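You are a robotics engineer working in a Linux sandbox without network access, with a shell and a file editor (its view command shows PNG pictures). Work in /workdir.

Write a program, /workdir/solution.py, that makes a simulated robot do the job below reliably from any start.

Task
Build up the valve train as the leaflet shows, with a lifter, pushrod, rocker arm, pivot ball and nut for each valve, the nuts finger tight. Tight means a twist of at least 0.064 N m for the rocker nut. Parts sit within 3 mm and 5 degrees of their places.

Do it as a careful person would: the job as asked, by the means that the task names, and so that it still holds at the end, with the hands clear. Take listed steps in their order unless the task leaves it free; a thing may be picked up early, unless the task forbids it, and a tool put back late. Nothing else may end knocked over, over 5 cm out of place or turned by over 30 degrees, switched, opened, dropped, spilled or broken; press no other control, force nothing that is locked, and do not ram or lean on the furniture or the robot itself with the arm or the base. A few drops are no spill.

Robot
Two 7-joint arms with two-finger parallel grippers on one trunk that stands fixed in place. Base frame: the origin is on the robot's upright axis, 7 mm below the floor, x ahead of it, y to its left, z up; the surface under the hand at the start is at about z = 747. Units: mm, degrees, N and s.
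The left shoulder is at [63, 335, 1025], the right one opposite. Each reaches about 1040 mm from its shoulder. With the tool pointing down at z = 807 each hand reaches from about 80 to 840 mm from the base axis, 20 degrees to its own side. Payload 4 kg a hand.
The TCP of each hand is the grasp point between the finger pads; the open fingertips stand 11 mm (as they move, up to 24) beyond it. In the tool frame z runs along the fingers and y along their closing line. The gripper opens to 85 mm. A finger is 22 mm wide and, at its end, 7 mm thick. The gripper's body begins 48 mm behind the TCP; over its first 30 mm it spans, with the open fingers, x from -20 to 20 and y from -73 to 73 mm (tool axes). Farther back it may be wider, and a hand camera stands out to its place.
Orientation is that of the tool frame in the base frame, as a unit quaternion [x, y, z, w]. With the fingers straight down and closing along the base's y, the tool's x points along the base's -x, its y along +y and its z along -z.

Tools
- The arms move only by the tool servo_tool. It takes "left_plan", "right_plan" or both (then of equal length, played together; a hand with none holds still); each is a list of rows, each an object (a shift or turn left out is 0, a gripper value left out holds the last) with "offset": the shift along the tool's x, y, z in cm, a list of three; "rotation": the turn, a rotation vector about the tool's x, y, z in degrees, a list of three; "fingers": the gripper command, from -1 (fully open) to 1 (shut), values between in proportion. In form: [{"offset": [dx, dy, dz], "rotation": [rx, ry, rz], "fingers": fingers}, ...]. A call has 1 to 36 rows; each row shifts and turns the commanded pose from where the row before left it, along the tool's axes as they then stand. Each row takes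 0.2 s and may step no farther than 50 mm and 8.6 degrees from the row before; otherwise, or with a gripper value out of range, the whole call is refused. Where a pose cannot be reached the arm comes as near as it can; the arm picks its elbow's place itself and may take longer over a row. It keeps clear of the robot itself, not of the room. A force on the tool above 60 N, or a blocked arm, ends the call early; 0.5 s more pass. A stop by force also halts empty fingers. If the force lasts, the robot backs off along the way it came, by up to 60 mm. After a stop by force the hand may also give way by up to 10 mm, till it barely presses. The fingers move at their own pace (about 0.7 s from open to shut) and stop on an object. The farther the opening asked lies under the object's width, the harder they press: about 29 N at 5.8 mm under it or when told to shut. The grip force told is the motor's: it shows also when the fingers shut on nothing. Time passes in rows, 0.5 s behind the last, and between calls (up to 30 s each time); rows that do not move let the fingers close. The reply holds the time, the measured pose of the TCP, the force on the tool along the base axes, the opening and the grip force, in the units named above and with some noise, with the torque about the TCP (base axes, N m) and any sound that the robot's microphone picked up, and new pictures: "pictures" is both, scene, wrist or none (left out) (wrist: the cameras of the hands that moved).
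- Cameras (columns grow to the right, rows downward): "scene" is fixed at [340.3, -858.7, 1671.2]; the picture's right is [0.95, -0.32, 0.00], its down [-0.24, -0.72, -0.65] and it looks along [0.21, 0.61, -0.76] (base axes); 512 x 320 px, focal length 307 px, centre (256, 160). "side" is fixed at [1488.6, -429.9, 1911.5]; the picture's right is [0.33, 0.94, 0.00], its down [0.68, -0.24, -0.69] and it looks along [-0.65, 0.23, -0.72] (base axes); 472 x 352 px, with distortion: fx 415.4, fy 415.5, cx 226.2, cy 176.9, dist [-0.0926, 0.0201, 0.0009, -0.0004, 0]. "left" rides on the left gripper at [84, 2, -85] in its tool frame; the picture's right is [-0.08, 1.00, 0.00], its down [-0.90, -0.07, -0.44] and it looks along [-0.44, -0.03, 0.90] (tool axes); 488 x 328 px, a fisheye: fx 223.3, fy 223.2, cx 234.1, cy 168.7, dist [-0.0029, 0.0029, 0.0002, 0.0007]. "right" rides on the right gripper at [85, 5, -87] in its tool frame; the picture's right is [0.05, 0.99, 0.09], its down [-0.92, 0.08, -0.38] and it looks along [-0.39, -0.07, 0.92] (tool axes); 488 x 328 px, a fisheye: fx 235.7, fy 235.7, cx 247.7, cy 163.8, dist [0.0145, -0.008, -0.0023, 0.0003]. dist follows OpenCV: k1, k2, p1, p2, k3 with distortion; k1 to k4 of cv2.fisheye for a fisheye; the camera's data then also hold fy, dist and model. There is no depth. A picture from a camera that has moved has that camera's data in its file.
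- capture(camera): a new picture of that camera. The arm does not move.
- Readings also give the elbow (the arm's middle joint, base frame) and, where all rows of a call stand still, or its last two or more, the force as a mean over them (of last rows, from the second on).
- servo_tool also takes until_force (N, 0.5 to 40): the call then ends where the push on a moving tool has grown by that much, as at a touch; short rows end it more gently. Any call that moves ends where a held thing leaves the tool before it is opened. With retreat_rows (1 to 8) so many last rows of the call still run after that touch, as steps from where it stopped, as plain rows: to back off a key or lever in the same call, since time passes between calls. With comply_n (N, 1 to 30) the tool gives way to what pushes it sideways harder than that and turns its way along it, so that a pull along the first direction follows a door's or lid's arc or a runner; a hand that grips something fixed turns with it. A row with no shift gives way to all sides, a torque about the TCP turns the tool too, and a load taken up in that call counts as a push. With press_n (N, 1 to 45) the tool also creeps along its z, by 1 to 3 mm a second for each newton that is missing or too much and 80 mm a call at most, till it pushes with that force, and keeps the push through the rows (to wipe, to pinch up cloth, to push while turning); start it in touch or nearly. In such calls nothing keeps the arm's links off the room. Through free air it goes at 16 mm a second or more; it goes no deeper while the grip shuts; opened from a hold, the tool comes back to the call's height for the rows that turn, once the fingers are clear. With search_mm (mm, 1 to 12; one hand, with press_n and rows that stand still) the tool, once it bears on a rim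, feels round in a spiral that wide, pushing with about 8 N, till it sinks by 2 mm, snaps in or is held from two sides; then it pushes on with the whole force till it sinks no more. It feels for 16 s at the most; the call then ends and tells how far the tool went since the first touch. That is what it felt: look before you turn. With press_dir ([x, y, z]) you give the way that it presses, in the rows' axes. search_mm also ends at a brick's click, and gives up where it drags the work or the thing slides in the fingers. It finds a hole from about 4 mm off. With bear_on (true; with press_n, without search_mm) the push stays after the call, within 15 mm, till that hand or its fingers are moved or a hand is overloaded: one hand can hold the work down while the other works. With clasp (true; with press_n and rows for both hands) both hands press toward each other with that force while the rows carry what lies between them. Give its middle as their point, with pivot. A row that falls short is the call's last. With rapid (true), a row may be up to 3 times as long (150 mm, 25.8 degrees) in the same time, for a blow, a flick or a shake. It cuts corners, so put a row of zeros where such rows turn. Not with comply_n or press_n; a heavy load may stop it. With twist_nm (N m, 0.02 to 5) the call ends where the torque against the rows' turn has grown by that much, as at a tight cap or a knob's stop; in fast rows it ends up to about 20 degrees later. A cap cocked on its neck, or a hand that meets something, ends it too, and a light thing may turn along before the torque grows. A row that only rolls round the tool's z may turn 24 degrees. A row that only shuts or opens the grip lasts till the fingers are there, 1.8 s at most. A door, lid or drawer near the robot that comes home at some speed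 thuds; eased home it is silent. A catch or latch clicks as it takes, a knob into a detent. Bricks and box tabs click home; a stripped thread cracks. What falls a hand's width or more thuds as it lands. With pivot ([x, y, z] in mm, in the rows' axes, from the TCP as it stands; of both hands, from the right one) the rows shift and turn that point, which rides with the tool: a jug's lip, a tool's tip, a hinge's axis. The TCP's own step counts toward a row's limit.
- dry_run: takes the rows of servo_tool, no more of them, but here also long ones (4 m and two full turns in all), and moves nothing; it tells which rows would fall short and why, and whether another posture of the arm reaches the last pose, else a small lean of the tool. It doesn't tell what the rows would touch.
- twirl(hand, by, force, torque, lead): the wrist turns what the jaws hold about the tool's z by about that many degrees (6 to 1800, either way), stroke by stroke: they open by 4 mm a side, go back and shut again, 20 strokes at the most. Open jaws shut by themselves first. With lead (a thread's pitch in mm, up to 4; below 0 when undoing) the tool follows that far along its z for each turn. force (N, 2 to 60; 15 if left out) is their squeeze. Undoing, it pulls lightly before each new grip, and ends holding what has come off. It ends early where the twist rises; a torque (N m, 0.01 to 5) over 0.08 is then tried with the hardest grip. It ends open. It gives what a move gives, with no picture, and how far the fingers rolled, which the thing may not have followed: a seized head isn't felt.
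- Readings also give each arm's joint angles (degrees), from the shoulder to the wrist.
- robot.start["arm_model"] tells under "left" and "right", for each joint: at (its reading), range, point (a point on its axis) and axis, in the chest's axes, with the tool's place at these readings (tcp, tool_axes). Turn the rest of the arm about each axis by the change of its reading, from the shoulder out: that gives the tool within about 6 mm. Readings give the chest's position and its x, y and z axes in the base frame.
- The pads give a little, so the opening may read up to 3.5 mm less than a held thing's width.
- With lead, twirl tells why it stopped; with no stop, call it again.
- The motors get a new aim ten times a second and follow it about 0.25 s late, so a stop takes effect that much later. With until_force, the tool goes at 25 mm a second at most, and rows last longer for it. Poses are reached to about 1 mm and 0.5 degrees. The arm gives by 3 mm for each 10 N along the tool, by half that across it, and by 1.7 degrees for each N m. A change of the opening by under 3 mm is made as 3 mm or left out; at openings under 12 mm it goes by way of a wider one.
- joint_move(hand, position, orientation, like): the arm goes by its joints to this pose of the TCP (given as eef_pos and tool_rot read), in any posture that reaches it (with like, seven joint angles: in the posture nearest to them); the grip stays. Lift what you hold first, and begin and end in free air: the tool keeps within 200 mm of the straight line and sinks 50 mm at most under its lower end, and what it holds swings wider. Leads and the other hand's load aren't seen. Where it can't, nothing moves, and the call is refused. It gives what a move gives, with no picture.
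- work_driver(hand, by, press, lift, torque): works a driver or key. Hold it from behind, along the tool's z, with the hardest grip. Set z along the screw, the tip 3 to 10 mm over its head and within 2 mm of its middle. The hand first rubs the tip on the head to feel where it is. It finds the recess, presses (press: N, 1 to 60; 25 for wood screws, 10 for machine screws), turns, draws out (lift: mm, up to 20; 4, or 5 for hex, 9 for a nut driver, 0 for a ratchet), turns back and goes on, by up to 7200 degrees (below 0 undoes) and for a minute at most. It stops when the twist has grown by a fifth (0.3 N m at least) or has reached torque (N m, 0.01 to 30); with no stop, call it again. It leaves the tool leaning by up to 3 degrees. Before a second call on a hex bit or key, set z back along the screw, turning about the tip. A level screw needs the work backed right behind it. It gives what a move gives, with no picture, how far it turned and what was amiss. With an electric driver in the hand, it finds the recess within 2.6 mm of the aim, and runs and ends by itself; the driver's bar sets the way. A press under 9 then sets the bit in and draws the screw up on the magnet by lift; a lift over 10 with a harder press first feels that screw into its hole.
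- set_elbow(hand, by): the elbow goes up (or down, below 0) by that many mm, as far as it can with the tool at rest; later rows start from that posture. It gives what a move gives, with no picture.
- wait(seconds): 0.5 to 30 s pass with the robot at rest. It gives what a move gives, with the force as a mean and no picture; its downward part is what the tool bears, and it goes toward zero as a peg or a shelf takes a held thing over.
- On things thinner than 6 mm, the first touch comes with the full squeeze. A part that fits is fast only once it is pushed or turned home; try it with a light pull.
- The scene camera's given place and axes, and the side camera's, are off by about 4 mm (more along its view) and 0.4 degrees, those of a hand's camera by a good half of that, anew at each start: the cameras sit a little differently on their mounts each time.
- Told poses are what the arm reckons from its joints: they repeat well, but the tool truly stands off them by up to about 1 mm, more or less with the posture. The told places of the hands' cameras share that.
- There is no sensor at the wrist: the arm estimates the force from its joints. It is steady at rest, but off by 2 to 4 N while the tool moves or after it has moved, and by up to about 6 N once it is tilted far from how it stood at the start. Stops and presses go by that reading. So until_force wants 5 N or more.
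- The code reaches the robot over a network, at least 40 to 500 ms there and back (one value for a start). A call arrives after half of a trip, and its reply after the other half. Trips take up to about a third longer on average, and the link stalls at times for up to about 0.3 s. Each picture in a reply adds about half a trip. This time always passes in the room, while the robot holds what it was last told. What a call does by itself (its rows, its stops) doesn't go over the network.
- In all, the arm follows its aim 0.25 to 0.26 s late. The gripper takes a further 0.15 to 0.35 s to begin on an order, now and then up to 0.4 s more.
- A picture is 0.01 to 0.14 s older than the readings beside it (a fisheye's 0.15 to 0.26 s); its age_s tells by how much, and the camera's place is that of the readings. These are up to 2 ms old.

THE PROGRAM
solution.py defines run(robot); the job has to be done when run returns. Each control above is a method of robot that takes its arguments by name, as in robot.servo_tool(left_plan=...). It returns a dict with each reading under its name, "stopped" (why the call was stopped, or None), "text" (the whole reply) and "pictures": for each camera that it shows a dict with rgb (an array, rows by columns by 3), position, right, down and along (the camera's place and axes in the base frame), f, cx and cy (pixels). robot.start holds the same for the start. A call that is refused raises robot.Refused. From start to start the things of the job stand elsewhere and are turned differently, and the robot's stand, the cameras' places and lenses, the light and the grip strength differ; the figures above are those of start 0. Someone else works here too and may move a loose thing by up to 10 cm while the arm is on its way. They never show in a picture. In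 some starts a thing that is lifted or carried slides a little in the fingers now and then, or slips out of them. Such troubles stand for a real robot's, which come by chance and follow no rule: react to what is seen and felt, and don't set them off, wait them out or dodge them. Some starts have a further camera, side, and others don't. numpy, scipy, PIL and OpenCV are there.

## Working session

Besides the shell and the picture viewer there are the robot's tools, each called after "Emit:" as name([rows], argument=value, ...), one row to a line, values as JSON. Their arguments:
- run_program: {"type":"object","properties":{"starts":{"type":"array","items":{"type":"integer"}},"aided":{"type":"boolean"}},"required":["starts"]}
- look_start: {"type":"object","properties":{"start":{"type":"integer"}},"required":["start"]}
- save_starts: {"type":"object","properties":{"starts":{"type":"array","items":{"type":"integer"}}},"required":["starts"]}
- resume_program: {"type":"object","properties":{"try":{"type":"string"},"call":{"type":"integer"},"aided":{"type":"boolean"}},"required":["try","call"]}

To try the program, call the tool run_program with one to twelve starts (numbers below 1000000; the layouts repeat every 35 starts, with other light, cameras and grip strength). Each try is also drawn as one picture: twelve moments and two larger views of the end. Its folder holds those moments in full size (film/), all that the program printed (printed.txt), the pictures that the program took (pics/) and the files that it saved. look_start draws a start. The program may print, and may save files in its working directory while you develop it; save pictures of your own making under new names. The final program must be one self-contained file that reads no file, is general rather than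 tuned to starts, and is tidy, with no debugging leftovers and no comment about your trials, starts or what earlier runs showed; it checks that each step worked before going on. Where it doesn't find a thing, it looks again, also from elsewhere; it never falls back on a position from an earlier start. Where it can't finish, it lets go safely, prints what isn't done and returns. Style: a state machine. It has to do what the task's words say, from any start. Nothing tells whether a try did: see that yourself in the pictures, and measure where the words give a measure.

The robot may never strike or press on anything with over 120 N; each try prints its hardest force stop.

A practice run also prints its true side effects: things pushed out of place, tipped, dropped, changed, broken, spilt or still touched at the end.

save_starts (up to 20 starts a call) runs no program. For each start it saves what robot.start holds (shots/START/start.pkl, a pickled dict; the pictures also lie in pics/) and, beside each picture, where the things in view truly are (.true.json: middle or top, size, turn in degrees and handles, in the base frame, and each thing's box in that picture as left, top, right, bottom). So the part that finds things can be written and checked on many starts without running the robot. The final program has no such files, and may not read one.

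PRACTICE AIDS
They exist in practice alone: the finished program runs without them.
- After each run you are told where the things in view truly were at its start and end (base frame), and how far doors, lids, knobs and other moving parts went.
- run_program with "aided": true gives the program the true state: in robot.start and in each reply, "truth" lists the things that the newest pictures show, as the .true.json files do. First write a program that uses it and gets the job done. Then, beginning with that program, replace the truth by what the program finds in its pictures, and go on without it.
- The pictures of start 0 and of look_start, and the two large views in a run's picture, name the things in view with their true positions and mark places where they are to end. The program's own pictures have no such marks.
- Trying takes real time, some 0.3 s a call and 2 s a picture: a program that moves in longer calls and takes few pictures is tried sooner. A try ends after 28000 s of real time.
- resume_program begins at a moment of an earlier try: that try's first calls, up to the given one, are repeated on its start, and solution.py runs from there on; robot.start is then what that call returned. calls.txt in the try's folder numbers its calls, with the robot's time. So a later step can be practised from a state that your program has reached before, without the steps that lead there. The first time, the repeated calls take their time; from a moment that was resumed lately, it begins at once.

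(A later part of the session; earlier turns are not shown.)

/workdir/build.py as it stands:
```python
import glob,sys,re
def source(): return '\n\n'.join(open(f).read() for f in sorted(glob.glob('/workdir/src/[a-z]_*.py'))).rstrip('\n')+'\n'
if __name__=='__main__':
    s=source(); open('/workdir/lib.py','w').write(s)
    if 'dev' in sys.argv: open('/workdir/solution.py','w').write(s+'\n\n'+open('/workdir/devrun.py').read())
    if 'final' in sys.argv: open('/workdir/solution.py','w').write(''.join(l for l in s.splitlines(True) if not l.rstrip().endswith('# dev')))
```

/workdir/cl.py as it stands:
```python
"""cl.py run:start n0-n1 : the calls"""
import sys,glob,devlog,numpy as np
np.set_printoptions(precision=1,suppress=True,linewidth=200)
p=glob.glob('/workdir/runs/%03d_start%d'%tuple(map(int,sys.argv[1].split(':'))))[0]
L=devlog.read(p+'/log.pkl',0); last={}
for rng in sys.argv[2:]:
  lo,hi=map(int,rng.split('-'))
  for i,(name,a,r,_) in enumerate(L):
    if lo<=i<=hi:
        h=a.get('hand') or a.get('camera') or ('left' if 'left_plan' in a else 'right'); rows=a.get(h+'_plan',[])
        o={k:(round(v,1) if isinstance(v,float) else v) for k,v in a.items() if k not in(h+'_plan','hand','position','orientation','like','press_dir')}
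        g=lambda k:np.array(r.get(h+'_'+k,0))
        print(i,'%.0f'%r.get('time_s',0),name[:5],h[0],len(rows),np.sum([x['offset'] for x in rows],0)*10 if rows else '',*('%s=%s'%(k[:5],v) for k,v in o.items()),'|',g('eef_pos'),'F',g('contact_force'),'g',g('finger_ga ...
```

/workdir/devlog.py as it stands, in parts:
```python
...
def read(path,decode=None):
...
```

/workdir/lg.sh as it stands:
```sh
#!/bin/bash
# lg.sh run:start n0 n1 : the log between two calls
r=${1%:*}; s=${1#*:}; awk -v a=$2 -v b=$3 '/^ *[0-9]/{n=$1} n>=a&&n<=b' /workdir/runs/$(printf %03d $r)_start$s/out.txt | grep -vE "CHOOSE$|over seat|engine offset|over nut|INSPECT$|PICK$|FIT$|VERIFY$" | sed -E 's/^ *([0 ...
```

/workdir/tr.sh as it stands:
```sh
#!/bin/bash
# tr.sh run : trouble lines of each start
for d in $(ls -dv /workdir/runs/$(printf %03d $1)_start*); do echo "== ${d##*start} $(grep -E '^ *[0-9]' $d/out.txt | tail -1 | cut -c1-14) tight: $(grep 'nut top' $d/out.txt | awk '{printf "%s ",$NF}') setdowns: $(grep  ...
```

Emit:
run_program(starts=[131,132,133,134,135,136,137,138,139,140,141,142], aided=true)

```text
start 131: the program ran to its end; ended at 2999 s after 1100 calls; force stops 0; side effects: none; picture: runs/049_start131/film.png
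truly, at the start (base frame, mm): hydraulic lifter middle [480.0, 431.0, 762.0], turned -51.0 degrees; pushrod middle [555.0, 319.0, 817.0], turned -89.0 degrees; pressed rocker arm middle [432.0, -2.0, 747.0], turned -55.0 degrees; pivot ball middle [391.0, -317.0, 753.0], turned 48.0 degrees; hydraulic lifter middle [661.0, 451.0, 762.0], turned -58.0 degrees; pushrod middle [556.0, 269.0, 817.0], turned -89.0 degrees; pressed rocker arm middle [705.0, -358.0, 747.0], turned -3.0 degrees; pivot ball middle [411.0, -74.0, 743.0], turned -143.0 degrees; hydraulic lifter middle [515.0, 370.0, 762.0], turned -79.0 degrees; pushrod middle [557.0, 219.0, 817.0], turned -89.0 degrees; pressed rocker arm middle [748.0, -159.0, 747.0], turned 169.0 degrees; hydraulic lifter middle [656.0, 290.0, 762.0], turned -155.0 degrees; pushrod middle [559.0, 170.0, 817.0], turned -89.0 degrees; pressed rocker arm middle [528.0, -308.0, 757.0], turned 112.0 degrees; pivot ball middle [514.0, -134.0, 751.0], turned -10.0 degrees; rocker nut middle [543.0, -447.0, 746.0], turned 44.0 degrees
truly, at the end (base frame, mm): hydraulic lifter middle [498.0, -38.0, 790.0], turned -149.0 degrees; pushrod middle [516.0, 19.0, 875.0], turned -173.0 degrees; pressed rocker arm middle [564.0, 21.0, 943.0], turned -89.0 degrees; pivot ball middle [557.0, 20.0, 942.0], turned -81.0 degrees; hydraulic lifter middle [499.0, -90.0, 790.0], turned -123.0 degrees; pushrod middle [515.0, 71.0, 875.0], turned -104.0 degrees; pressed rocker arm middle [564.0, -89.0, 943.0], turned -90.0 degrees; pivot ball middle [557.0, -38.0, 942.0], turned 49.0 degrees; hydraulic lifter middle [498.0, 71.0, 790.0], turned 87.0 degrees; pushrod middle [517.0, -89.0, 875.0], turned -120.0 degrees; pressed rocker arm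 middle [564.0, -38.0, 943.0], turned -90.0 degrees; hydraulic lifter middle [498.0, 19.0, 790.0], turned 149.0 degrees; pushrod middle [516.0, -38.0, 875.0], turned -102.0 degrees; pressed rocker arm middle [563.0, 72.0, 943.0], turned -89.0 degrees; pivot ball middle [557.0, 71.0, 942.0], turned -121.0 degrees; rocker nut middle [557.0, 71.0, 961.0], turned -164.0 degrees

start 132: the program ran to its end; ended at 3307 s after 1217 calls; force stops 0; side effects: none; picture: runs/049_start132/film.png
truly, at the start (base frame, mm): hydraulic lifter middle [546.0, 298.0, 768.0], turned -101.0 degrees; pushrod middle [480.0, 325.0, 819.0], turned -95.0 degrees; pressed rocker arm middle [618.0, -94.0, 753.0], turned -133.0 degrees; pivot ball middle [270.0, 97.0, 750.0], turned 85.0 degrees; hydraulic lifter middle [310.0, 433.0, 768.0], turned 51.0 degrees; pushrod middle [475.0, 279.0, 819.0], turned -95.0 degrees; pressed rocker arm middle [374.0, -450.0, 753.0], turned -32.0 degrees; pivot ball middle [339.0, -146.0, 750.0], turned -82.0 degrees; hydraulic lifter middle [319.0, 254.0, 768.0], turned -165.0 degrees; pushrod middle [471.0, 233.0, 819.0], turned -95.0 degrees; pressed rocker arm middle [479.0, -447.0, 753.0], turned 12.0 degrees; pivot ball middle [286.0, -346.0, 750.0], turned 111.0 degrees; hydraulic lifter middle [534.0, 248.0, 768.0], turned 102.0 degrees; pushrod middle [467.0, 187.0, 819.0], turned -95.0 degrees; pressed rocker arm middle [435.0, -165.0, 762.0], turned 41.0 degrees; pivot ball middle [351.0, -343.0, 759.0], turned -128.0 degrees
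truly, at the end (base frame, mm): hydraulic lifter middle [407.0, 68.0, 794.0], turned -53.0 degrees; pushrod middle [427.0, -33.0, 873.0], turned -71.0 degrees; pressed rocker arm middle [467.0, 71.0, 936.0], turned -88.0 degrees; hydraulic lifter middle [413.0, -82.0, 794.0], turned 171.0 degrees; pushrod middle [425.0, 20.0, 873.0], turned -104.0 degrees; pressed rocker arm middle [472.0, -79.0, 936.0], turned -87.0 degrees; pivot ball middle [467.0, -31.0, 936.0], turned -65.0 degrees; hydraulic lifter middle [408.0, 20.0, 794.0], turned -78.0 degrees; pushrod middle [423.0, 68.0, 873.0], turned -169.0 degrees; pressed rocker arm middle [473.0, -31.0, 936.0], turned -88.0 degrees; pivot ball middle [468.0, -79.0, 936.0], turned 116.0 degrees; hydraulic lifter middle [411.0, -34.0, 794.0], turned 0.0 degrees; pushrod middle [430.0, -81.0, 873.0], turned -119.0 degrees; pressed rocker arm middle [470.0, 22.0, 936.0], turned -88.0 degrees; pivot ball middle [462.0, 70.0, 936.0], turned 100.0 degrees; rocker nut middle [462.0, 70.0, 953.0], turned 1.0 degrees

start 133: the program ran to its end; ended at 2625 s after 888 calls; force stops 0; side effects: none; picture: runs/049_start133/film.png
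truly, at the start (base frame, mm): hydraulic lifter middle [593.0, 131.0, 761.0], turned 8.0 degrees; pushrod middle [484.0, 206.0, 821.0], turned -78.0 degrees; pressed rocker arm middle [621.0, -356.0, 745.0], turned -126.0 degrees; pivot ball middle [392.0, -364.0, 751.0], turned -154.0 degrees; hydraulic lifter middle [599.0, 43.0, 761.0], turned -64.0 degrees; pushrod middle [496.0, 153.0, 821.0], turned -78.0 degrees; pressed rocker arm middle [662.0, -471.0, 744.0], turned -50.0 degrees; pivot ball middle [601.0, -502.0, 744.0], turned 92.0 degrees; hydraulic lifter middle [446.0, -50.0, 770.0], turned -10.0 degrees; pushrod middle [507.0, 100.0, 821.0], turned -78.0 degrees; pressed rocker arm middle [330.0, -477.0, 745.0], turned -79.0 degrees; pivot ball middle [414.0, -468.0, 751.0], turned 107.0 degrees; hydraulic lifter middle [291.0, 151.0, 761.0], turned -107.0 degrees; pushrod middle [519.0, 48.0, 821.0], turned -78.0 degrees; pressed rocker arm middle [367.0, -516.0, 755.0], turned -91.0 degrees; pivot ball middle [440.0, -644.0, 740.0], turned -25.0 degrees
truly, at the end (base frame, mm): hydraulic lifter middle [441.0, -214.0, 792.0], turned 115.0 degrees; pushrod middle [459.0, -95.0, 884.0], turned 94.0 degrees; pressed rocker arm middle [510.0, -94.0, 958.0], turned -89.0 degrees; pivot ball middle [505.0, -151.0, 957.0], turned 113.0 degrees; hydraulic lifter middle [439.0, -96.0, 792.0], turned 20.0 degrees; pushrod middle [459.0, -152.0, 884.0], turned -104.0 degrees; pressed rocker arm middle [512.0, -151.0, 958.0], turned -89.0 degrees; pivot ball middle [504.0, -94.0, 957.0], turned 57.0 degrees; hydraulic lifter middle [440.0, -152.0, 792.0], turned 75.0 degrees; pushrod middle [460.0, -214.0, 884.0], turned -105.0 degrees; pressed rocker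 arm middle [512.0, -213.0, 958.0], turned -89.0 degrees; pivot ball middle [506.0, -214.0, 957.0], turned 115.0 degrees; hydraulic lifter middle [441.0, -271.0, 792.0], turned 171.0 degrees; pushrod middle [461.0, -271.0, 884.0], turned -112.0 degrees; pressed rocker arm middle [513.0, -269.0, 958.0], turned -89.0 degrees; pivot ball middle [506.0, -269.0, 957.0], turned 58.0 degrees

start 134: the program ran to its end; ended at 2535 s after 814 calls; force stops 0; side effects: none; picture: runs/049_start134/film.png
truly, at the start (base frame, mm): hydraulic lifter middle [545.0, 320.0, 765.0], turned -159.0 degrees; pushrod middle [622.0, 244.0, 809.0], turned -132.0 degrees; pressed rocker arm middle [439.0, -261.0, 746.0], turned -176.0 degrees; pivot ball middle [360.0, 11.0, 736.0], turned 122.0 degrees; hydraulic lifter middle [354.0, 67.0, 755.0], turned 141.0 degrees; pushrod middle [589.0, 208.0, 809.0], turned -132.0 degrees; pressed rocker arm middle [441.0, -521.0, 740.0], turned 33.0 degrees; pivot ball middle [357.0, -459.0, 746.0], turned 172.0 degrees; hydraulic lifter middle [429.0, 61.0, 763.0], turned 157.0 degrees; pushrod middle [556.0, 171.0, 809.0], turned -132.0 degrees; pressed rocker arm middle [547.0, -454.0, 750.0], turned -36.0 degrees; hydraulic lifter middle [420.0, 236.0, 755.0], turned 4.0 degrees; pushrod middle [523.0, 135.0, 809.0], turned -132.0 degrees; pressed rocker arm middle [283.0, -403.0, 740.0], turned 148.0 degrees; pivot ball middle [478.0, -423.0, 746.0], turned 73.0 degrees; rocker nut middle [290.0, -124.0, 739.0], turned -127.0 degrees
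truly, at the end (base frame, mm): hydraulic lifter middle [444.0, -155.0, 783.0], turned -65.0 degrees; pushrod middle [465.0, -105.0, 866.0], turned 104.0 degrees; pressed rocker arm middle [517.0, -52.0, 933.0], turned -94.0 degrees; pivot ball middle [509.0, -52.0, 933.0], turned 83.0 degrees; hydraulic lifter middle [451.0, -48.0, 783.0], turned -37.0 degrees; pushrod middle [469.0, -50.0, 866.0], turned 116.0 degrees; pressed rocker arm middle [520.0, -1.0, 933.0], turned -94.0 degrees; pivot ball middle [503.0, -159.0, 933.0], turned -103.0 degrees; hydraulic lifter middle [455.0, 3.0, 783.0], turned -128.0 degrees; pushrod middle [472.0, 2.0, 866.0], turned 93.0 degrees; pressed rocker arm middle [509.0, -160.0, 933.0], turned -94.0 degrees; hydraulic lifter middle [447.0, -105.0, 783.0], turned -130.0 degrees; pushrod middle [462.0, -157.0, 866.0], turned 72.0 degrees; pressed rocker arm middle [512.0, -109.0, 933.0], turned -94.0 degrees; pivot ball middle [506.0, -108.0, 933.0], turned -165.0 degrees; rocker nut middle [510.0, -52.0, 951.0], turned 82.0 degrees

start 135: the program ran to its end; ended at 2733 s after 877 calls; force stops 0; side effects: none; picture: runs/049_start135/film.png
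truly, at the start (base frame, mm): hydraulic lifter middle [580.0, 223.0, 774.0], turned 104.0 degrees; pushrod middle [496.0, 255.0, 829.0], turned -71.0 degrees; pressed rocker arm middle [628.0, -256.0, 768.0], turned -127.0 degrees; pivot ball middle [449.0, -124.0, 755.0], turned -178.0 degrees; hydraulic lifter middle [398.0, 124.0, 774.0], turned -177.0 degrees; pushrod middle [512.0, 208.0, 829.0], turned -71.0 degrees; pressed rocker arm middle [510.0, -555.0, 759.0], turned -157.0 degrees; pivot ball middle [739.0, -349.0, 755.0], turned 99.0 degrees; hydraulic lifter middle [579.0, 49.0, 782.0], turned -164.0 degrees; pushrod middle [529.0, 161.0, 829.0], turned -71.0 degrees; pressed rocker arm middle [774.0, -410.0, 759.0], turned -51.0 degrees; pivot ball middle [522.0, -354.0, 765.0], turned 111.0 degrees; hydraulic lifter middle [595.0, 388.0, 774.0], turned -46.0 degrees; pushrod middle [545.0, 115.0, 829.0], turned -71.0 degrees; pressed rocker arm middle [602.0, -432.0, 768.0], turned 55.0 degrees; pivot ball middle [435.0, -271.0, 755.0], turned 152.0 degrees
truly, at the end (base frame, mm): hydraulic lifter middle [545.0, -119.0, 802.0], turned -137.0 degrees; pushrod middle [554.0, -9.0, 887.0], turned -86.0 degrees; pressed rocker arm middle [605.0, -56.0, 954.0], turned -85.0 degrees; pivot ball middle [595.0, -5.0, 954.0], turned 27.0 degrees; hydraulic lifter middle [537.0, -10.0, 802.0], turned 38.0 degrees; pushrod middle [558.0, -61.0, 886.0], turned -99.0 degrees; pressed rocker arm middle [615.0, -164.0, 954.0], turned -85.0 degrees; pivot ball middle [604.0, -114.0, 954.0], turned 35.0 degrees; hydraulic lifter middle [550.0, -170.0, 802.0], turned -53.0 degrees; pushrod middle [563.0, -118.0, 886.0], turned -97.0 degrees; pressed rocker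 arm middle [610.0, -113.0, 954.0], turned -85.0 degrees; pivot ball middle [609.0, -165.0, 954.0], turned -157.0 degrees; hydraulic lifter middle [541.0, -62.0, 802.0], turned 39.0 degrees; pushrod middle [567.0, -168.0, 886.0], turned -94.0 degrees; pressed rocker arm middle [602.0, -5.0, 954.0], turned -85.0 degrees; pivot ball middle [600.0, -57.0, 954.0], turned 148.0 degrees

start 136: the program ran to its end; ended at 2985 s after 1011 calls; force stops 0; side effects: none; picture: runs/049_start136/film.png
truly, at the start (base frame, mm): hydraulic lifter middle [587.0, 144.0, 762.0], turned -76.0 degrees; pushrod middle [499.0, 278.0, 818.0], turned -90.0 degrees; pressed rocker arm middle [396.0, -561.0, 746.0], turned 105.0 degrees; pivot ball middle [340.0, -117.0, 743.0], turned 81.0 degrees; hydraulic lifter middle [653.0, 198.0, 762.0], turned 14.0 degrees; pushrod middle [499.0, 227.0, 818.0], turned -90.0 degrees; pressed rocker arm middle [405.0, -334.0, 756.0], turned 50.0 degrees; pivot ball middle [593.0, -296.0, 743.0], turned 5.0 degrees; hydraulic lifter middle [404.0, -112.0, 762.0], turned -92.0 degrees; pushrod middle [500.0, 176.0, 818.0], turned -90.0 degrees; pressed rocker arm middle [455.0, -269.0, 755.0], turned -69.0 degrees; pivot ball middle [624.0, -522.0, 743.0], turned -131.0 degrees; hydraulic lifter middle [382.0, 267.0, 773.0], turned -145.0 degrees; pushrod middle [500.0, 125.0, 818.0], turned -90.0 degrees; pressed rocker arm middle [582.0, -457.0, 756.0], turned -116.0 degrees; pivot ball middle [743.0, -259.0, 743.0], turned -2.0 degrees
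truly, at the end (base frame, mm): hydraulic lifter middle [474.0, -82.0, 791.0], turned -133.0 degrees; pushrod middle [493.0, -82.0, 878.0], turned 86.0 degrees; pressed rocker arm middle [533.0, -197.0, 948.0], turned -94.0 degrees; pivot ball middle [538.0, -32.0, 947.0], turned -50.0 degrees; hydraulic lifter middle [471.0, -141.0, 791.0], turned -14.0 degrees; pushrod middle [496.0, -30.0, 878.0], turned 164.0 degrees; pressed rocker arm middle [544.0, -33.0, 948.0], turned -93.0 degrees; pivot ball middle [532.0, -144.0, 947.0], turned 78.0 degrees; hydraulic lifter middle [478.0, -29.0, 791.0], turned -118.0 degrees; pushrod middle [486.0, -195.0, 878.0], turned -58.0 degrees; pressed rocker arm middle [541.0, -85.0, 948.0], turned -93.0 degrees; pivot ball middle [529.0, -198.0, 947.0], turned -20.0 degrees; hydraulic lifter middle [468.0, -194.0, 791.0], turned 80.0 degrees; pushrod middle [489.0, -142.0, 878.0], turned -119.0 degrees; pressed rocker arm middle [537.0, -145.0, 948.0], turned -93.0 degrees; pivot ball middle [535.0, -85.0, 947.0], turned 104.0 degrees

start 137: the program ran to its end; ended at 2495 s after 838 calls; force stops 0; side effects: none; picture: runs/049_start137/film.png
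truly, at the start (base frame, mm): hydraulic lifter middle [502.0, 148.0, 781.0], turned -106.0 degrees; pushrod middle [575.0, 348.0, 829.0], turned -98.0 degrees; pressed rocker arm middle [598.0, 36.0, 762.0], turned -163.0 degrees; pivot ball middle [375.0, -30.0, 754.0], turned -41.0 degrees; hydraulic lifter middle [664.0, 42.0, 773.0], turned 109.0 degrees; pushrod middle [568.0, 298.0, 829.0], turned -98.0 degrees; pressed rocker arm middle [696.0, -282.0, 757.0], turned 14.0 degrees; pivot ball middle [558.0, -434.0, 754.0], turned -96.0 degrees; hydraulic lifter middle [284.0, -34.0, 773.0], turned 107.0 degrees; pushrod middle [561.0, 248.0, 829.0], turned -98.0 degrees; pressed rocker arm middle [371.0, -446.0, 757.0], turned -75.0 degrees; pivot ball middle [469.0, -179.0, 757.0], turned 3.0 degrees; hydraulic lifter middle [408.0, 435.0, 773.0], turned -120.0 degrees; pushrod middle [554.0, 198.0, 829.0], turned -98.0 degrees; pressed rocker arm middle [467.0, -231.0, 767.0], turned -59.0 degrees; pivot ball middle [559.0, -153.0, 754.0], turned 167.0 degrees
truly, at the end (base frame, mm): hydraulic lifter middle [445.0, -32.0, 802.0], turned -3.0 degrees; pushrod middle [468.0, -82.0, 888.0], turned 76.0 degrees; pressed rocker arm middle [506.0, 32.0, 957.0], turned -84.0 degrees; pivot ball middle [500.0, 32.0, 956.0], turned 160.0 degrees; hydraulic lifter middle [440.0, 27.0, 802.0], turned 48.0 degrees; pushrod middle [463.0, -30.0, 888.0], turned 93.0 degrees; pressed rocker arm middle [501.0, 86.0, 957.0], turned -85.0 degrees; pivot ball middle [511.0, -78.0, 956.0], turned -60.0 degrees; hydraulic lifter middle [435.0, 79.0, 802.0], turned -31.0 degrees; pushrod middle [458.0, 28.0, 888.0], turned 99.0 degrees; pressed rocker arm middle [516.0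, -77.0, 957.0], turned -85.0 degrees; pivot ball middle [495.0, 84.0, 956.0], turned -123.0 degrees; hydraulic lifter middle [450.0, -84.0, 802.0], turned -47.0 degrees; pushrod middle [453.0, 81.0, 888.0], turned 93.0 degrees; pressed rocker arm middle [512.0, -25.0, 957.0], turned -84.0 degrees; rocker nut middle [500.0, 32.0, 975.0], turned -116.0 degrees

start 138: the program ran to its end; ended at 2394 s after 849 calls; force stops 0; side effects: none; picture: runs/049_start138/film.png
truly, at the start (base frame, mm): hydraulic lifter middle [367.0, 2.0, 769.0], turned -139.0 degrees; pushrod middle [602.0, 319.0, 822.0], turned -124.0 degrees; pressed rocker arm middle [647.0, -55.0, 753.0], turned -176.0 degrees; pivot ball middle [309.0, -308.0, 750.0], turned -8.0 degrees; hydraulic lifter middle [464.0, 89.0, 776.0], turned 20.0 degrees; pushrod middle [575.0, 278.0, 822.0], turned -124.0 degrees; pressed rocker arm middle [632.0, -269.0, 753.0], turned 131.0 degrees; pivot ball middle [416.0, -450.0, 750.0], turned 134.0 degrees; hydraulic lifter middle [456.0, 297.0, 778.0], turned -65.0 degrees; pushrod middle [547.0, 238.0, 822.0], turned -124.0 degrees; pressed rocker arm middle [335.0, -173.0, 753.0], turned 171.0 degrees; pivot ball middle [442.0, -235.0, 759.0], turned -137.0 degrees; hydraulic lifter middle [339.0, 175.0, 769.0], turned 129.0 degrees; pushrod middle [520.0, 198.0, 822.0], turned -124.0 degrees; pressed rocker arm middle [702.0, -160.0, 753.0], turned 97.0 degrees; pivot ball middle [685.0, -343.0, 750.0], turned 25.0 degrees
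truly, at the end (base frame, mm): hydraulic lifter middle [463.0, 46.0, 796.0], turned 122.0 degrees; pushrod middle [474.0, -112.0, 879.0], turned 73.0 degrees; pressed rocker arm middle [520.0, -114.0, 946.0], turned -93.0 degrees; pivot ball middle [519.0, -6.0, 945.0], turned -37.0 degrees; pushrod middle [476.0, -61.0, 879.0], turned 88.0 degrees; pressed rocker arm middle [526.0, 43.0, 946.0], turned -93.0 degrees; pivot ball middle [514.0, -113.0, 945.0], turned -117.0 degrees; hydraulic lifter middle [456.0, -111.0, 796.0], turned 33.0 degrees; pushrod middle [478.0, -5.0, 879.0], turned 96.0 degrees; pressed rocker arm middle [524.0, -7.0, 946.0], turned -93.0 degrees; pivot ball middle [521.0, 44.0, 945.0], turned -113.0 degrees; hydraulic lifter middle [458.0, -61.0, 796.0], turned 24.0 degrees; pushrod middle [481.0, 46.0, 879.0], turned 87.0 degrees; pressed rocker arm middle [521.0, -63.0, 946.0], turned -93.0 degrees; pivot ball middle [517.0, -63.0, 945.0], turned -33.0 degrees; rocker nut middle [519.0, -7.0, 963.0], turned -177.0 degrees

start 139: the program ran to its end; ended at 2648 s after 922 calls; force stops 0; side effects: none; picture: runs/049_start139/film.png
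truly, at the start (base frame, mm): hydraulic lifter middle [439.0, 33.0, 771.0], turned -160.0 degrees; pushrod middle [514.0, 280.0, 822.0], turned -155.0 degrees; pressed rocker arm middle [378.0, 5.0, 751.0], turned 170.0 degrees; hydraulic lifter middle [614.0, 226.0, 763.0], turned -86.0 degrees; pushrod middle [521.0, 219.0, 822.0], turned -93.0 degrees; pressed rocker arm middle [498.0, -464.0, 756.0], turned -160.0 degrees; pivot ball middle [300.0, -150.0, 742.0], turned -125.0 degrees; hydraulic lifter middle [424.0, 378.0, 763.0], turned 64.0 degrees; pushrod middle [508.0, 165.0, 822.0], turned -103.0 degrees; pressed rocker arm middle [641.0, -223.0, 746.0], turned -28.0 degrees; pivot ball middle [315.0, -231.0, 742.0], turned 83.0 degrees; hydraulic lifter middle [547.0, 240.0, 774.0], turned -35.0 degrees; pushrod middle [515.0, 111.0, 822.0], turned -93.0 degrees; pressed rocker arm middle [251.0, -458.0, 746.0], turned 177.0 degrees; pivot ball middle [488.0, -252.0, 750.0], turned 100.0 degrees; rocker nut middle [564.0, -350.0, 744.0], turned -55.0 degrees
truly, at the end (base frame, mm): hydraulic lifter middle [424.0, -16.0, 793.0], turned -66.0 degrees; pushrod middle [438.0, -136.0, 885.0], turned -87.0 degrees; pressed rocker arm middle [493.0, -76.0, 960.0], turned -93.0 degrees; hydraulic lifter middle [422.0, -72.0, 793.0], turned -39.0 degrees; pushrod middle [441.0, -73.0, 885.0], turned 79.0 degrees; pressed rocker arm middle [486.0, -194.0, 959.0], turned -93.0 degrees; pivot ball middle [486.0, -75.0, 959.0], turned 3.0 degrees; hydraulic lifter middle [415.0, -190.0, 793.0], turned -100.0 degrees; pushrod middle [434.0, -192.0, 885.0], turned -156.0 degrees; pressed rocker arm middle [496.0, -20.0, 959.0], turned -92.0 degrees; pivot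 ball middle [483.0, -139.0, 959.0], turned 115.0 degrees; hydraulic lifter middle [418.0, -134.0, 793.0], turned 121.0 degrees; pushrod middle [444.0, -17.0, 885.0], turned 155.0 degrees; pressed rocker arm middle [489.0, -138.0, 959.0], turned -93.0 degrees; pivot ball middle [480.0, -194.0, 959.0], turned -161.0 degrees; rocker nut middle [483.0, -138.0, 979.0], turned -173.0 degrees

start 140: the program ran to its end; ended at 2383 s after 890 calls; force stops 0; side effects: none; picture: runs/049_start140/film.png
truly, at the start (base frame, mm): hydraulic lifter middle [613.0, 186.0, 782.0], turned -143.0 degrees; pushrod middle [677.0, 194.0, 827.0], turned -115.0 degrees; pressed rocker arm middle [465.0, -450.0, 757.0], turned -131.0 degrees; pivot ball middle [438.0, -352.0, 753.0], turned 163.0 degrees; hydraulic lifter middle [486.0, -66.0, 772.0], turned -49.0 degrees; pushrod middle [656.0, 149.0, 827.0], turned -115.0 degrees; pressed rocker arm middle [425.0, -227.0, 756.0], turned -39.0 degrees; pivot ball middle [481.0, -587.0, 753.0], turned -159.0 degrees; hydraulic lifter middle [681.0, 291.0, 772.0], turned 44.0 degrees; pushrod middle [635.0, 104.0, 827.0], turned -115.0 degrees; pressed rocker arm middle [622.0, -609.0, 756.0], turned -109.0 degrees; pivot ball middle [705.0, -620.0, 753.0], turned 98.0 degrees; hydraulic lifter middle [546.0, 312.0, 772.0], turned -84.0 degrees; pushrod middle [614.0, 59.0, 827.0], turned -115.0 degrees; pressed rocker arm middle [835.0, -436.0, 756.0], turned -11.0 degrees; pivot ball middle [805.0, -181.0, 753.0], turned -176.0 degrees
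truly, at the end (base frame, mm): hydraulic lifter middle [557.0, -135.0, 800.0], turned -60.0 degrees; pushrod middle [573.0, -82.0, 885.0], turned -63.0 degrees; pressed rocker arm middle [623.0, -132.0, 953.0], turned -88.0 degrees; pivot ball middle [617.0, -132.0, 952.0], turned 163.0 degrees; hydraulic lifter middle [562.0, -245.0, 800.0], turned -58.0 degrees; pushrod middle [575.0, -134.0, 885.0], turned -70.0 degrees; pressed rocker arm middle [622.0, -80.0, 953.0], turned -88.0 degrees; pivot ball middle [620.0, -191.0, 953.0], turned -12.0 degrees; hydraulic lifter middle [555.0, -83.0, 800.0], turned 133.0 degrees; pushrod middle [578.0, -191.0, 885.0], turned -68.0 degrees; pressed rocker arm middle [628.0, -241.0, 953.0], turned -88.0 degrees; pivot ball middle [621.0, -243.0, 953.0], turned -161.0 degrees; hydraulic lifter middle [560.0, -193.0, 800.0], turned 179.0 degrees; pushrod middle [580.0, -244.0, 885.0], turned -79.0 degrees; pressed rocker arm middle [625.0, -189.0, 953.0], turned -87.0 degrees; pivot ball middle [615.0, -81.0, 953.0], turned -145.0 degrees

start 141: the program ran to its end; ended at 2408 s after 814 calls; force stops 0; side effects: none; picture: runs/049_start141/film.png
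truly, at the start (base frame, mm): hydraulic lifter middle [359.0, 43.0, 763.0], turned -109.0 degrees; pushrod middle [459.0, 307.0, 817.0], turned -84.0 degrees; pressed rocker arm middle [604.0, -505.0, 748.0], turned -163.0 degrees; hydraulic lifter middle [588.0, -12.0, 763.0], turned 50.0 degrees; pushrod middle [464.0, 258.0, 817.0], turned -84.0 degrees; pressed rocker arm middle [458.0, -546.0, 748.0], turned -23.0 degrees; pivot ball middle [276.0, -375.0, 744.0], turned -15.0 degrees; hydraulic lifter middle [562.0, 260.0, 763.0], turned -176.0 degrees; pushrod middle [469.0, 210.0, 817.0], turned -84.0 degrees; pressed rocker arm middle [254.0, -227.0, 748.0], turned -169.0 degrees; pivot ball middle [344.0, -205.0, 744.0], turned -101.0 degrees; hydraulic lifter middle [532.0, 192.0, 763.0], turned -70.0 degrees; pushrod middle [474.0, 161.0, 817.0], turned -84.0 degrees; pressed rocker arm middle [471.0, -256.0, 755.0], turned 81.0 degrees; pivot ball middle [397.0, -235.0, 752.0], turned -158.0 degrees; rocker nut middle [276.0, -555.0, 747.0], turned 116.0 degrees
truly, at the end (base frame, mm):

start 142: the program ran to its end; ended at 3020 s after 1145 calls; force stops 0; side effects: none; picture: runs/049_start142/film.png
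truly, at the start (base frame, mm): hydraulic lifter middle [467.0, 201.0, 764.0], turned -45.0 degrees; pushrod middle [568.0, 254.0, 806.0], turned -101.0 degrees; pressed rocker arm middle [627.0, 37.0, 747.0], turned -86.0 degrees; pivot ball middle [616.0, -234.0, 739.0], turned -58.0 degrees; hydraulic lifter middle [387.0, 320.0, 755.0], turned -12.0 degrees; pushrod middle [559.0, 208.0, 806.0], turned -101.0 degrees; pressed rocker arm middle [633.0, -547.0, 740.0], turned -176.0 degrees; pivot ball middle [538.0, -323.0, 746.0], turned -133.0 degrees; hydraulic lifter middle [634.0, 195.0, 755.0], turned -101.0 degrees; pushrod middle [550.0, 162.0, 806.0], turned -101.0 degrees; pressed rocker arm middle [737.0, -93.0, 740.0], turned -168.0 degrees; pivot ball middle [845.0, -344.0, 736.0], turned -40.0 degrees; hydraulic lifter middle [426.0, -26.0, 755.0], turned -48.0 degrees; pushrod middle [541.0, 116.0, 806.0], turned -101.0 degrees; pressed rocker arm middle [675.0, -409.0, 749.0], turned 1.0 degrees; pivot ball middle [804.0, -448.0, 736.0], turned -138.0 degrees
truly, at the end (base frame, mm): hydraulic lifter middle [541.0, -12.0, 781.0], turned -132.0 degrees; pushrod middle [558.0, -11.0, 861.0], turned 122.0 degrees; pressed rocker arm middle [603.0, -10.0, 926.0], turned -87.0 degrees; hydraulic lifter middle [545.0, -115.0, 781.0], turned -85.0 degrees; pushrod middle [560.0, -60.0, 861.0], turned 91.0 degrees; pressed rocker arm middle [610.0, -161.0, 926.0], turned -87.0 degrees; pivot ball middle [604.0, -162.0, 925.0], turned 156.0 degrees; hydraulic lifter middle [547.0, -164.0, 781.0], turned 77.0 degrees; pushrod middle [562.0, -114.0, 861.0], turned -107.0 degrees; pressed rocker arm middle [605.0, -58.0, 926.0], turned -87.0 degrees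; hydraulic lifter middle [543.0, -61.0, 781.0], turned 123.0 degrees; pushrod middle [564.0, -163.0, 861.0], turned -108.0 degrees; pressed rocker arm middle [606.0, -113.0, 926.0], turned -87.0 degrees; pivot ball middle [599.0, -58.0, 925.0], turned -162.0 degrees; rocker nut middle [604.0, -161.0, 943.0], turned -89.0 degrees; rocker nut middle [597.0, -9.0, 943.0], turned -104.0 degrees
```

```bash
cd /workdir; python ok.py 49 | cut -c1-130; ./tr.sh 49 90 | grep -v "held thing\|hand fell short: stopped" | head -50
```

```text
131 worst 1.7 OK slips 133:[-138  225  136] 307:[ -5 324 188]
132 worst 1.7 OK slips 108:[ 93 298 135] 342:[-63 234 196]
133 worst 1.6 OK slips 634:[-147 -208  195]
134 worst 1.7 OK slips
135 worst 1.5 OK slips
136 worst 1.7 OK slips 236:[-51 340 201] 371:[-64 140 256]
137 worst 1.3 OK slips
138 worst 1.2 OK slips
139 worst 2.2 OK slips
140 worst 1.5 OK slips
141 worst 1.6 OK slips
142 worst 1.9 OK slips 79:[-122   61   95] 612:[-195  127   75]
== 131 1097 2990 212  tight: -0.9 -1.0 -1.0 -1.1  setdowns: 2
   533 PICK: the rocker arm is no longer where it was
== 132 1214 3299 315  tight: -0.4 -0.4 -0.3 -0.6  setdowns: 1
   592 VERIFY: the pushrod does not show in its place
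   601 REGRIP: the fingers stand 0 mm apart on a part 7 mm wide
== 133  883 2613  99  tight: -0.2 -0.3 -0.6 -0.5  setdowns: 0
== 134  809 2523 100  tight: -0.1 -0.3 -0.4 -0.5  setdowns: 1
== 135  872 2720 129  tight: -0.5 -0.4 -0.6 -0.5  setdowns: 1
== 136 1006 2972 141  tight: -0.9 -0.8 -0.7 -0.8  setdowns: 1
== 137  833 2483 115  tight: -0.2 -0.3 -0.4 -0.1  setdowns: 1
   475 PICK: the pivot ball is no longer where it was
== 138  844 2383 123  tight: -0.2 -0.7 -0.9 -0.5  setdowns: 1
   464 PICK: the fingers met something above the pivot ball
== 139  917 2636 195  tight: -1.7 -1.4 -1.7 -1.5  setdowns: 0
   269 PICK: the pushrod is no longer where it was
   283 PICK: the pushrod is no longer where it was
   645 FIT: the pivot ball does not show in the fingers as it was taken
   649 FIT: the pivot ball has turned in the fingers
   827 TIGHTEN: the right hand fell short: None
== 140  885 2374 138  tight: -0.6 -0.6 -0.2 -0.9  setdowns: 2
   383 PICK: the rocker arm is no longer where it was
   791 PICK: the fingers met something above the nut
== 141  809 2396  92  tight: -0.2 -0.1 -0.5 -0.6  setdowns: 1
== 142 1140 3008 152  tight: 0.1 -0.1 0.3 0.0  setdowns: 2
```

```bash
cd /workdir && ./lg.sh 49:139 812 850 170 | head -22; python cl.py 49:139 823-829 | cut -c1-170; echo; ./lg.sh 49:139 258 300 120 | head -20; echo; ./lg.sh 49:132 560 602 120 | head -20
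```

```text
815 seated 1.07 [-0.9 0.6 -0.5] [-0.1 -0.4 -0.4]
815 TIGHTEN
815 lean 0 right
825 twirl 720.0 [ 0.3 0.4 -3.5] [ 46. 32. -18. 70. 10. 79. 77.] None
826 twirl 720.0 [ 0.5 0.1 -7.3] [ 44. 32. -16. 72. 9. 77. 78.] None
827 twirl 115.0 [ 0.5 -0.3 -8.2] [ 70. 67. -111. 73. 73. 115. 176.] the arm has no room for the strokes
TIGHTEN: the right hand fell short: None
828 trouble 
828 RECOVER
829 TIGHTEN
829 lean 0 right
830 untwist [ 70. 69.8 -113.6 74.5 75.5 116.3 175.2] 20 0
840 twirl 200.0 [ 0.6 -0.1 -1.4] [ 53. 33. -31. 71. 17. 80. 55.] the twist at the wrist rose to the torque asked for
844 nut top -1.7
823 2152 servo r 5 [ 0.3  0.4 19.6] until=8 | [ 489.8  -18.6 1010.3] F [0.6 0.4 0.5] g 32.8 
824 2153 servo r 2 [-0.3 -0.3 -0.5] | [ 489.9  -18.6 1010.6] F [0.6 0.4 0.6] g 32.8 
825 2202 twirl r 0  by=720 lead=1.6 torqu=0.1 | [ 490.1  -18.7 1007.3] F [-1.3  0.3 -0.6] g 26.4 
826 2260 twirl r 0  by=720 lead=1.6 torqu=0.1 | [ 490.3  -19.  1003.5] F [0.4 0.5 0. ] g 26.4 
827 2296 twirl r 0  by=720 lead=1.6 torqu=0.1 | [ 490.3  -19.4 1002.6] F [3.  3.9 1.4] g 20.0 the arm has no room for the strokes
828 2297 servo r 3 [  0.3   0.6 -28.2] | [ 490.2  -19.4 1002.6] F [3.1 3.6 0.6] g 20.0 
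829 2298 servo r 4 [-0.2 -0.6 -1.8] | [490.5 -19.4 992.6] F [  7.5   4.4 -11.3] g 17.2 

263 inspect pushrod [508.4 163.5 822.3] 1.07 [(([ -2.9, -15. , 0. ]), 0.79)]
263 plan l c2 p+0 r0 w8 o15 v3
269 hover [-0. -3. 0.] 0.20
PICK: the pushrod is no longer where it was
269 trouble 
269 RECOVER
277 inspect pushrod [505.5 148.4 822.4] 0.79 [(([-0.2, -2. , -0.1]), 0.67)]
277 plan l c6 p-10 r-2 w8 o15 v3
283 hover [ 4. -0.7 0. ] 0.27
PICK: the pushrod is no longer where it was
283 trouble 
283 RECOVER
292 inspect pushrod [516.4 110.9 822.6] 1.02 [(([-0.3, -1.2, -0. ]), 1.26)]
292 plan l c2 p-5 r-0 w8 o15 v3
296 hover [ 0.1 -0.5 0. ] 0.83
298 touch 130.5 0.0 False

561 touch 6.2 0.0 False
564 gap 7.2 of 7.2 [-0.1 0.8 2.9]
566 in hand [0. 0.] 0.0 0.62
566 lifted
574 in hand [0. 0.] 0.0 0.87
576 foot False [ -0.4 -0.3 -10.8] [-0.6 0.2 0.6]
578 foot False [-6.1 2.7 -9.8] [-0.8 0.8 -0.6]
581 foot True [ 6.5 -1.6 2.7] [ 0.7 0.2 -0.2]
585 seated -0.13 [ 0. 0.2 -0.1] [-0.3 0.1 0.4]
589 seated -0.07 [-0.2 0.2 -0.1] [-0.1 -0.1 0.1]
592 seated -0.11 [-0.3 -0.4 -0.2] [ 0.5 -0.2 -0.7]
VERIFY: the pushrod does not show in its place
592 REGRIP
599 touch 147.1 0.0 False
601 gap 0.0 of 7.2 [-0.4 0. 0. ]
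REGRIP: the fingers stand 0 mm apart on a part 7 mm wide
```

```bash
cd /workdir && grep -h " twirl " runs/0[34]*/out.txt | sed 's/.*\] //' | sort | uniq -c; grep -h " twirl " runs/04[5-9]*/out.txt | python -c "
import sys,re,numpy as np
R=[[float(x) for x in re.findall(r'\[([^\]]*)\]',l)[1].replace('.',' ').split()] for l in sys.stdin]
R=np.array(R); print(len(R)); print(np.percentile(np.abs(R[:,2]),(50,90,97,99,100)), np.percentile(R[:,6],(0,5,50,90,97,99,100)))
"; python - <<'E'
import devlog
L=devlog.read('/workdir/runs/049_start139/log.pkl',0)
for i in (824,825,826,827,828,829,830): print(i,L[i][0],L[i][2]['right_joint angles'],L[i][2]['right_eef_pos'],L[i][2]['right_finger_gap'])
print(L[827][2]['text'][:300]); print(L[828][2]['text'][:400])
E
```

```text
    570 None
      1 the arm has no room for the strokes
      1 the grip shut on nothing
    239 the twist at the wrist rose to the torque asked for
466
[ 20.  39.  47.  52. 111.] [-20.    10.    77.5  110.   123.05 148.7  176.  ]
824 servo_tool [35.6, 31.8, -0.1, 69.5, -0.1, 78.5, 96.3] [489.9, -18.6, 1010.6] 32.8
825 twirl [45.8, 32.3, 18.2, 70.5, -10.0, 78.6, -76.7] [490.1, -18.7, 1007.3] 26.4
826 twirl [44.2, 31.9, 15.6, 71.5, -8.9, 77.2, -77.7] [490.3, -19.0, 1003.5] 26.4
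827 twirl [70.1, 67.3, 111.3, 73.2, -73.1, 115.2, -176.1] [490.3, -19.4, 1002.6] 20.0
828 servo_tool [69.4, 69.0, 114.1, 73.3, -75.5, 117.4, -175.5] [490.2, -19.4, 1002.6] 20.0
829 servo_tool [69.9, 69.9, 113.9, 74.6, -75.6, 116.5, -175.0] [490.5, -19.4, 992.6] 17.2
830 servo_tool [70.0, 69.8, 113.6, 74.5, -75.5, 116.3, -175.2] [490.5, -19.3, 992.6] 32.4
time_s: 2295.9
left_eef_pos: [237.8, 711.0, 1135.9]
left_tool_rot: [0.843, 0.538, 0.001, 0.0]
left_contact_force: [0.8, 0.5, 2.2]
left_moment: [0.05, 0.07, -0.1]
left_finger_gap: 18.0
left_grip_force: 0.0
left_joint angles: [-61.7, 14.5, 4.9, 73.1, -1.3, 92.4, 1.3]
left_elbow: [104.9, 426.1, 1432.0]
time_s: 2296.7
left_eef_pos: [237.8, 711.0, 1136.0]
left_tool_rot: [0.843, 0.538, 0.001, 0.0]
left_contact_force: [0.7, 0.6, 2.2]
left_moment: [0.05, 0.07, -0.09]
left_finger_gap: 18.0
left_grip_force: 0.0
left_joint angles: [-61.7, 14.4, 4.9, 73.1, -1.3, 92.4, 1.3]
left_elbow: [105.2, 424.9, 1431.9]
right_eef_pos: [490.2, -19.4, 1002.6]
right_tool_rot: [0.065, 0.998, 0.006, 0.005]
right_contact_f
```

```bash
cd /workdir && python build.py final && python -c "import solution; print('ok')" && awk 'length>120{print FILENAME": "FNR}' solution.py; grep -n "note(\|inject\|# dev\|traceback\|open(\|truth\|pickle" solution.py; wc -l solution.py; grep -n "#" solution.py | grep -v "# ------"; python -m pyflakes solution.py 2>&1 | head; cp solution.py final_c.py
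```

```text
ok
2686 solution.py
200:# The engine's frame lies on the table midway between the studs; x runs from bores to valves.
2223:        arm.settle(shift(1.5 * Z) @ arm.pose)  # The opening fingers must not drag the rocker arm.
python3.13: No module named pyflakes
```

```bash
cd /workdir && python - <<'E'
import ast,collections
src=open('solution.py').read(); T=ast.parse(src)
loads=collections.Counter(n.id for n in ast.walk(T) if isinstance(n,ast.Name) and isinstance(n.ctx,ast.Load))
attrs=collections.Counter(n.attr for n in ast.walk(T) if isinstance(n,ast.Attribute) and isinstance(n.ctx,ast.Load))
for n in ast.walk(T):
    if isinstance(n,(ast.FunctionDef,ast.ClassDef)) and not loads[n.name] and not attrs[n.name] and not attrs[n.name.upper()] and not n.name.startswith('__'): print('unused def',n.name)
    if isinstance(n,ast.FunctionDef):
        st={m.id for m in ast.walk(n) if isinstance(m,ast.Name) and isinstance(m.ctx,ast.Store)}|{a.arg for a in n.args.args}
        ld={m.id for m in ast.walk(n) if isinstance(m,ast.Name) and isinstance(m.ctx,ast.Load)}
        for v in st-ld-{'_','self'}: print('unused local',n.name,v)
for n in T.body:
    if isinstance(n,ast.Assign):
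        for m in ast.walk(n):
            if isinstance(m,ast.Name) and isinstance(m.ctx,ast.Store) and not loads[m.id]: print('unused global',m.id)
E
```

```text
(no output)
```

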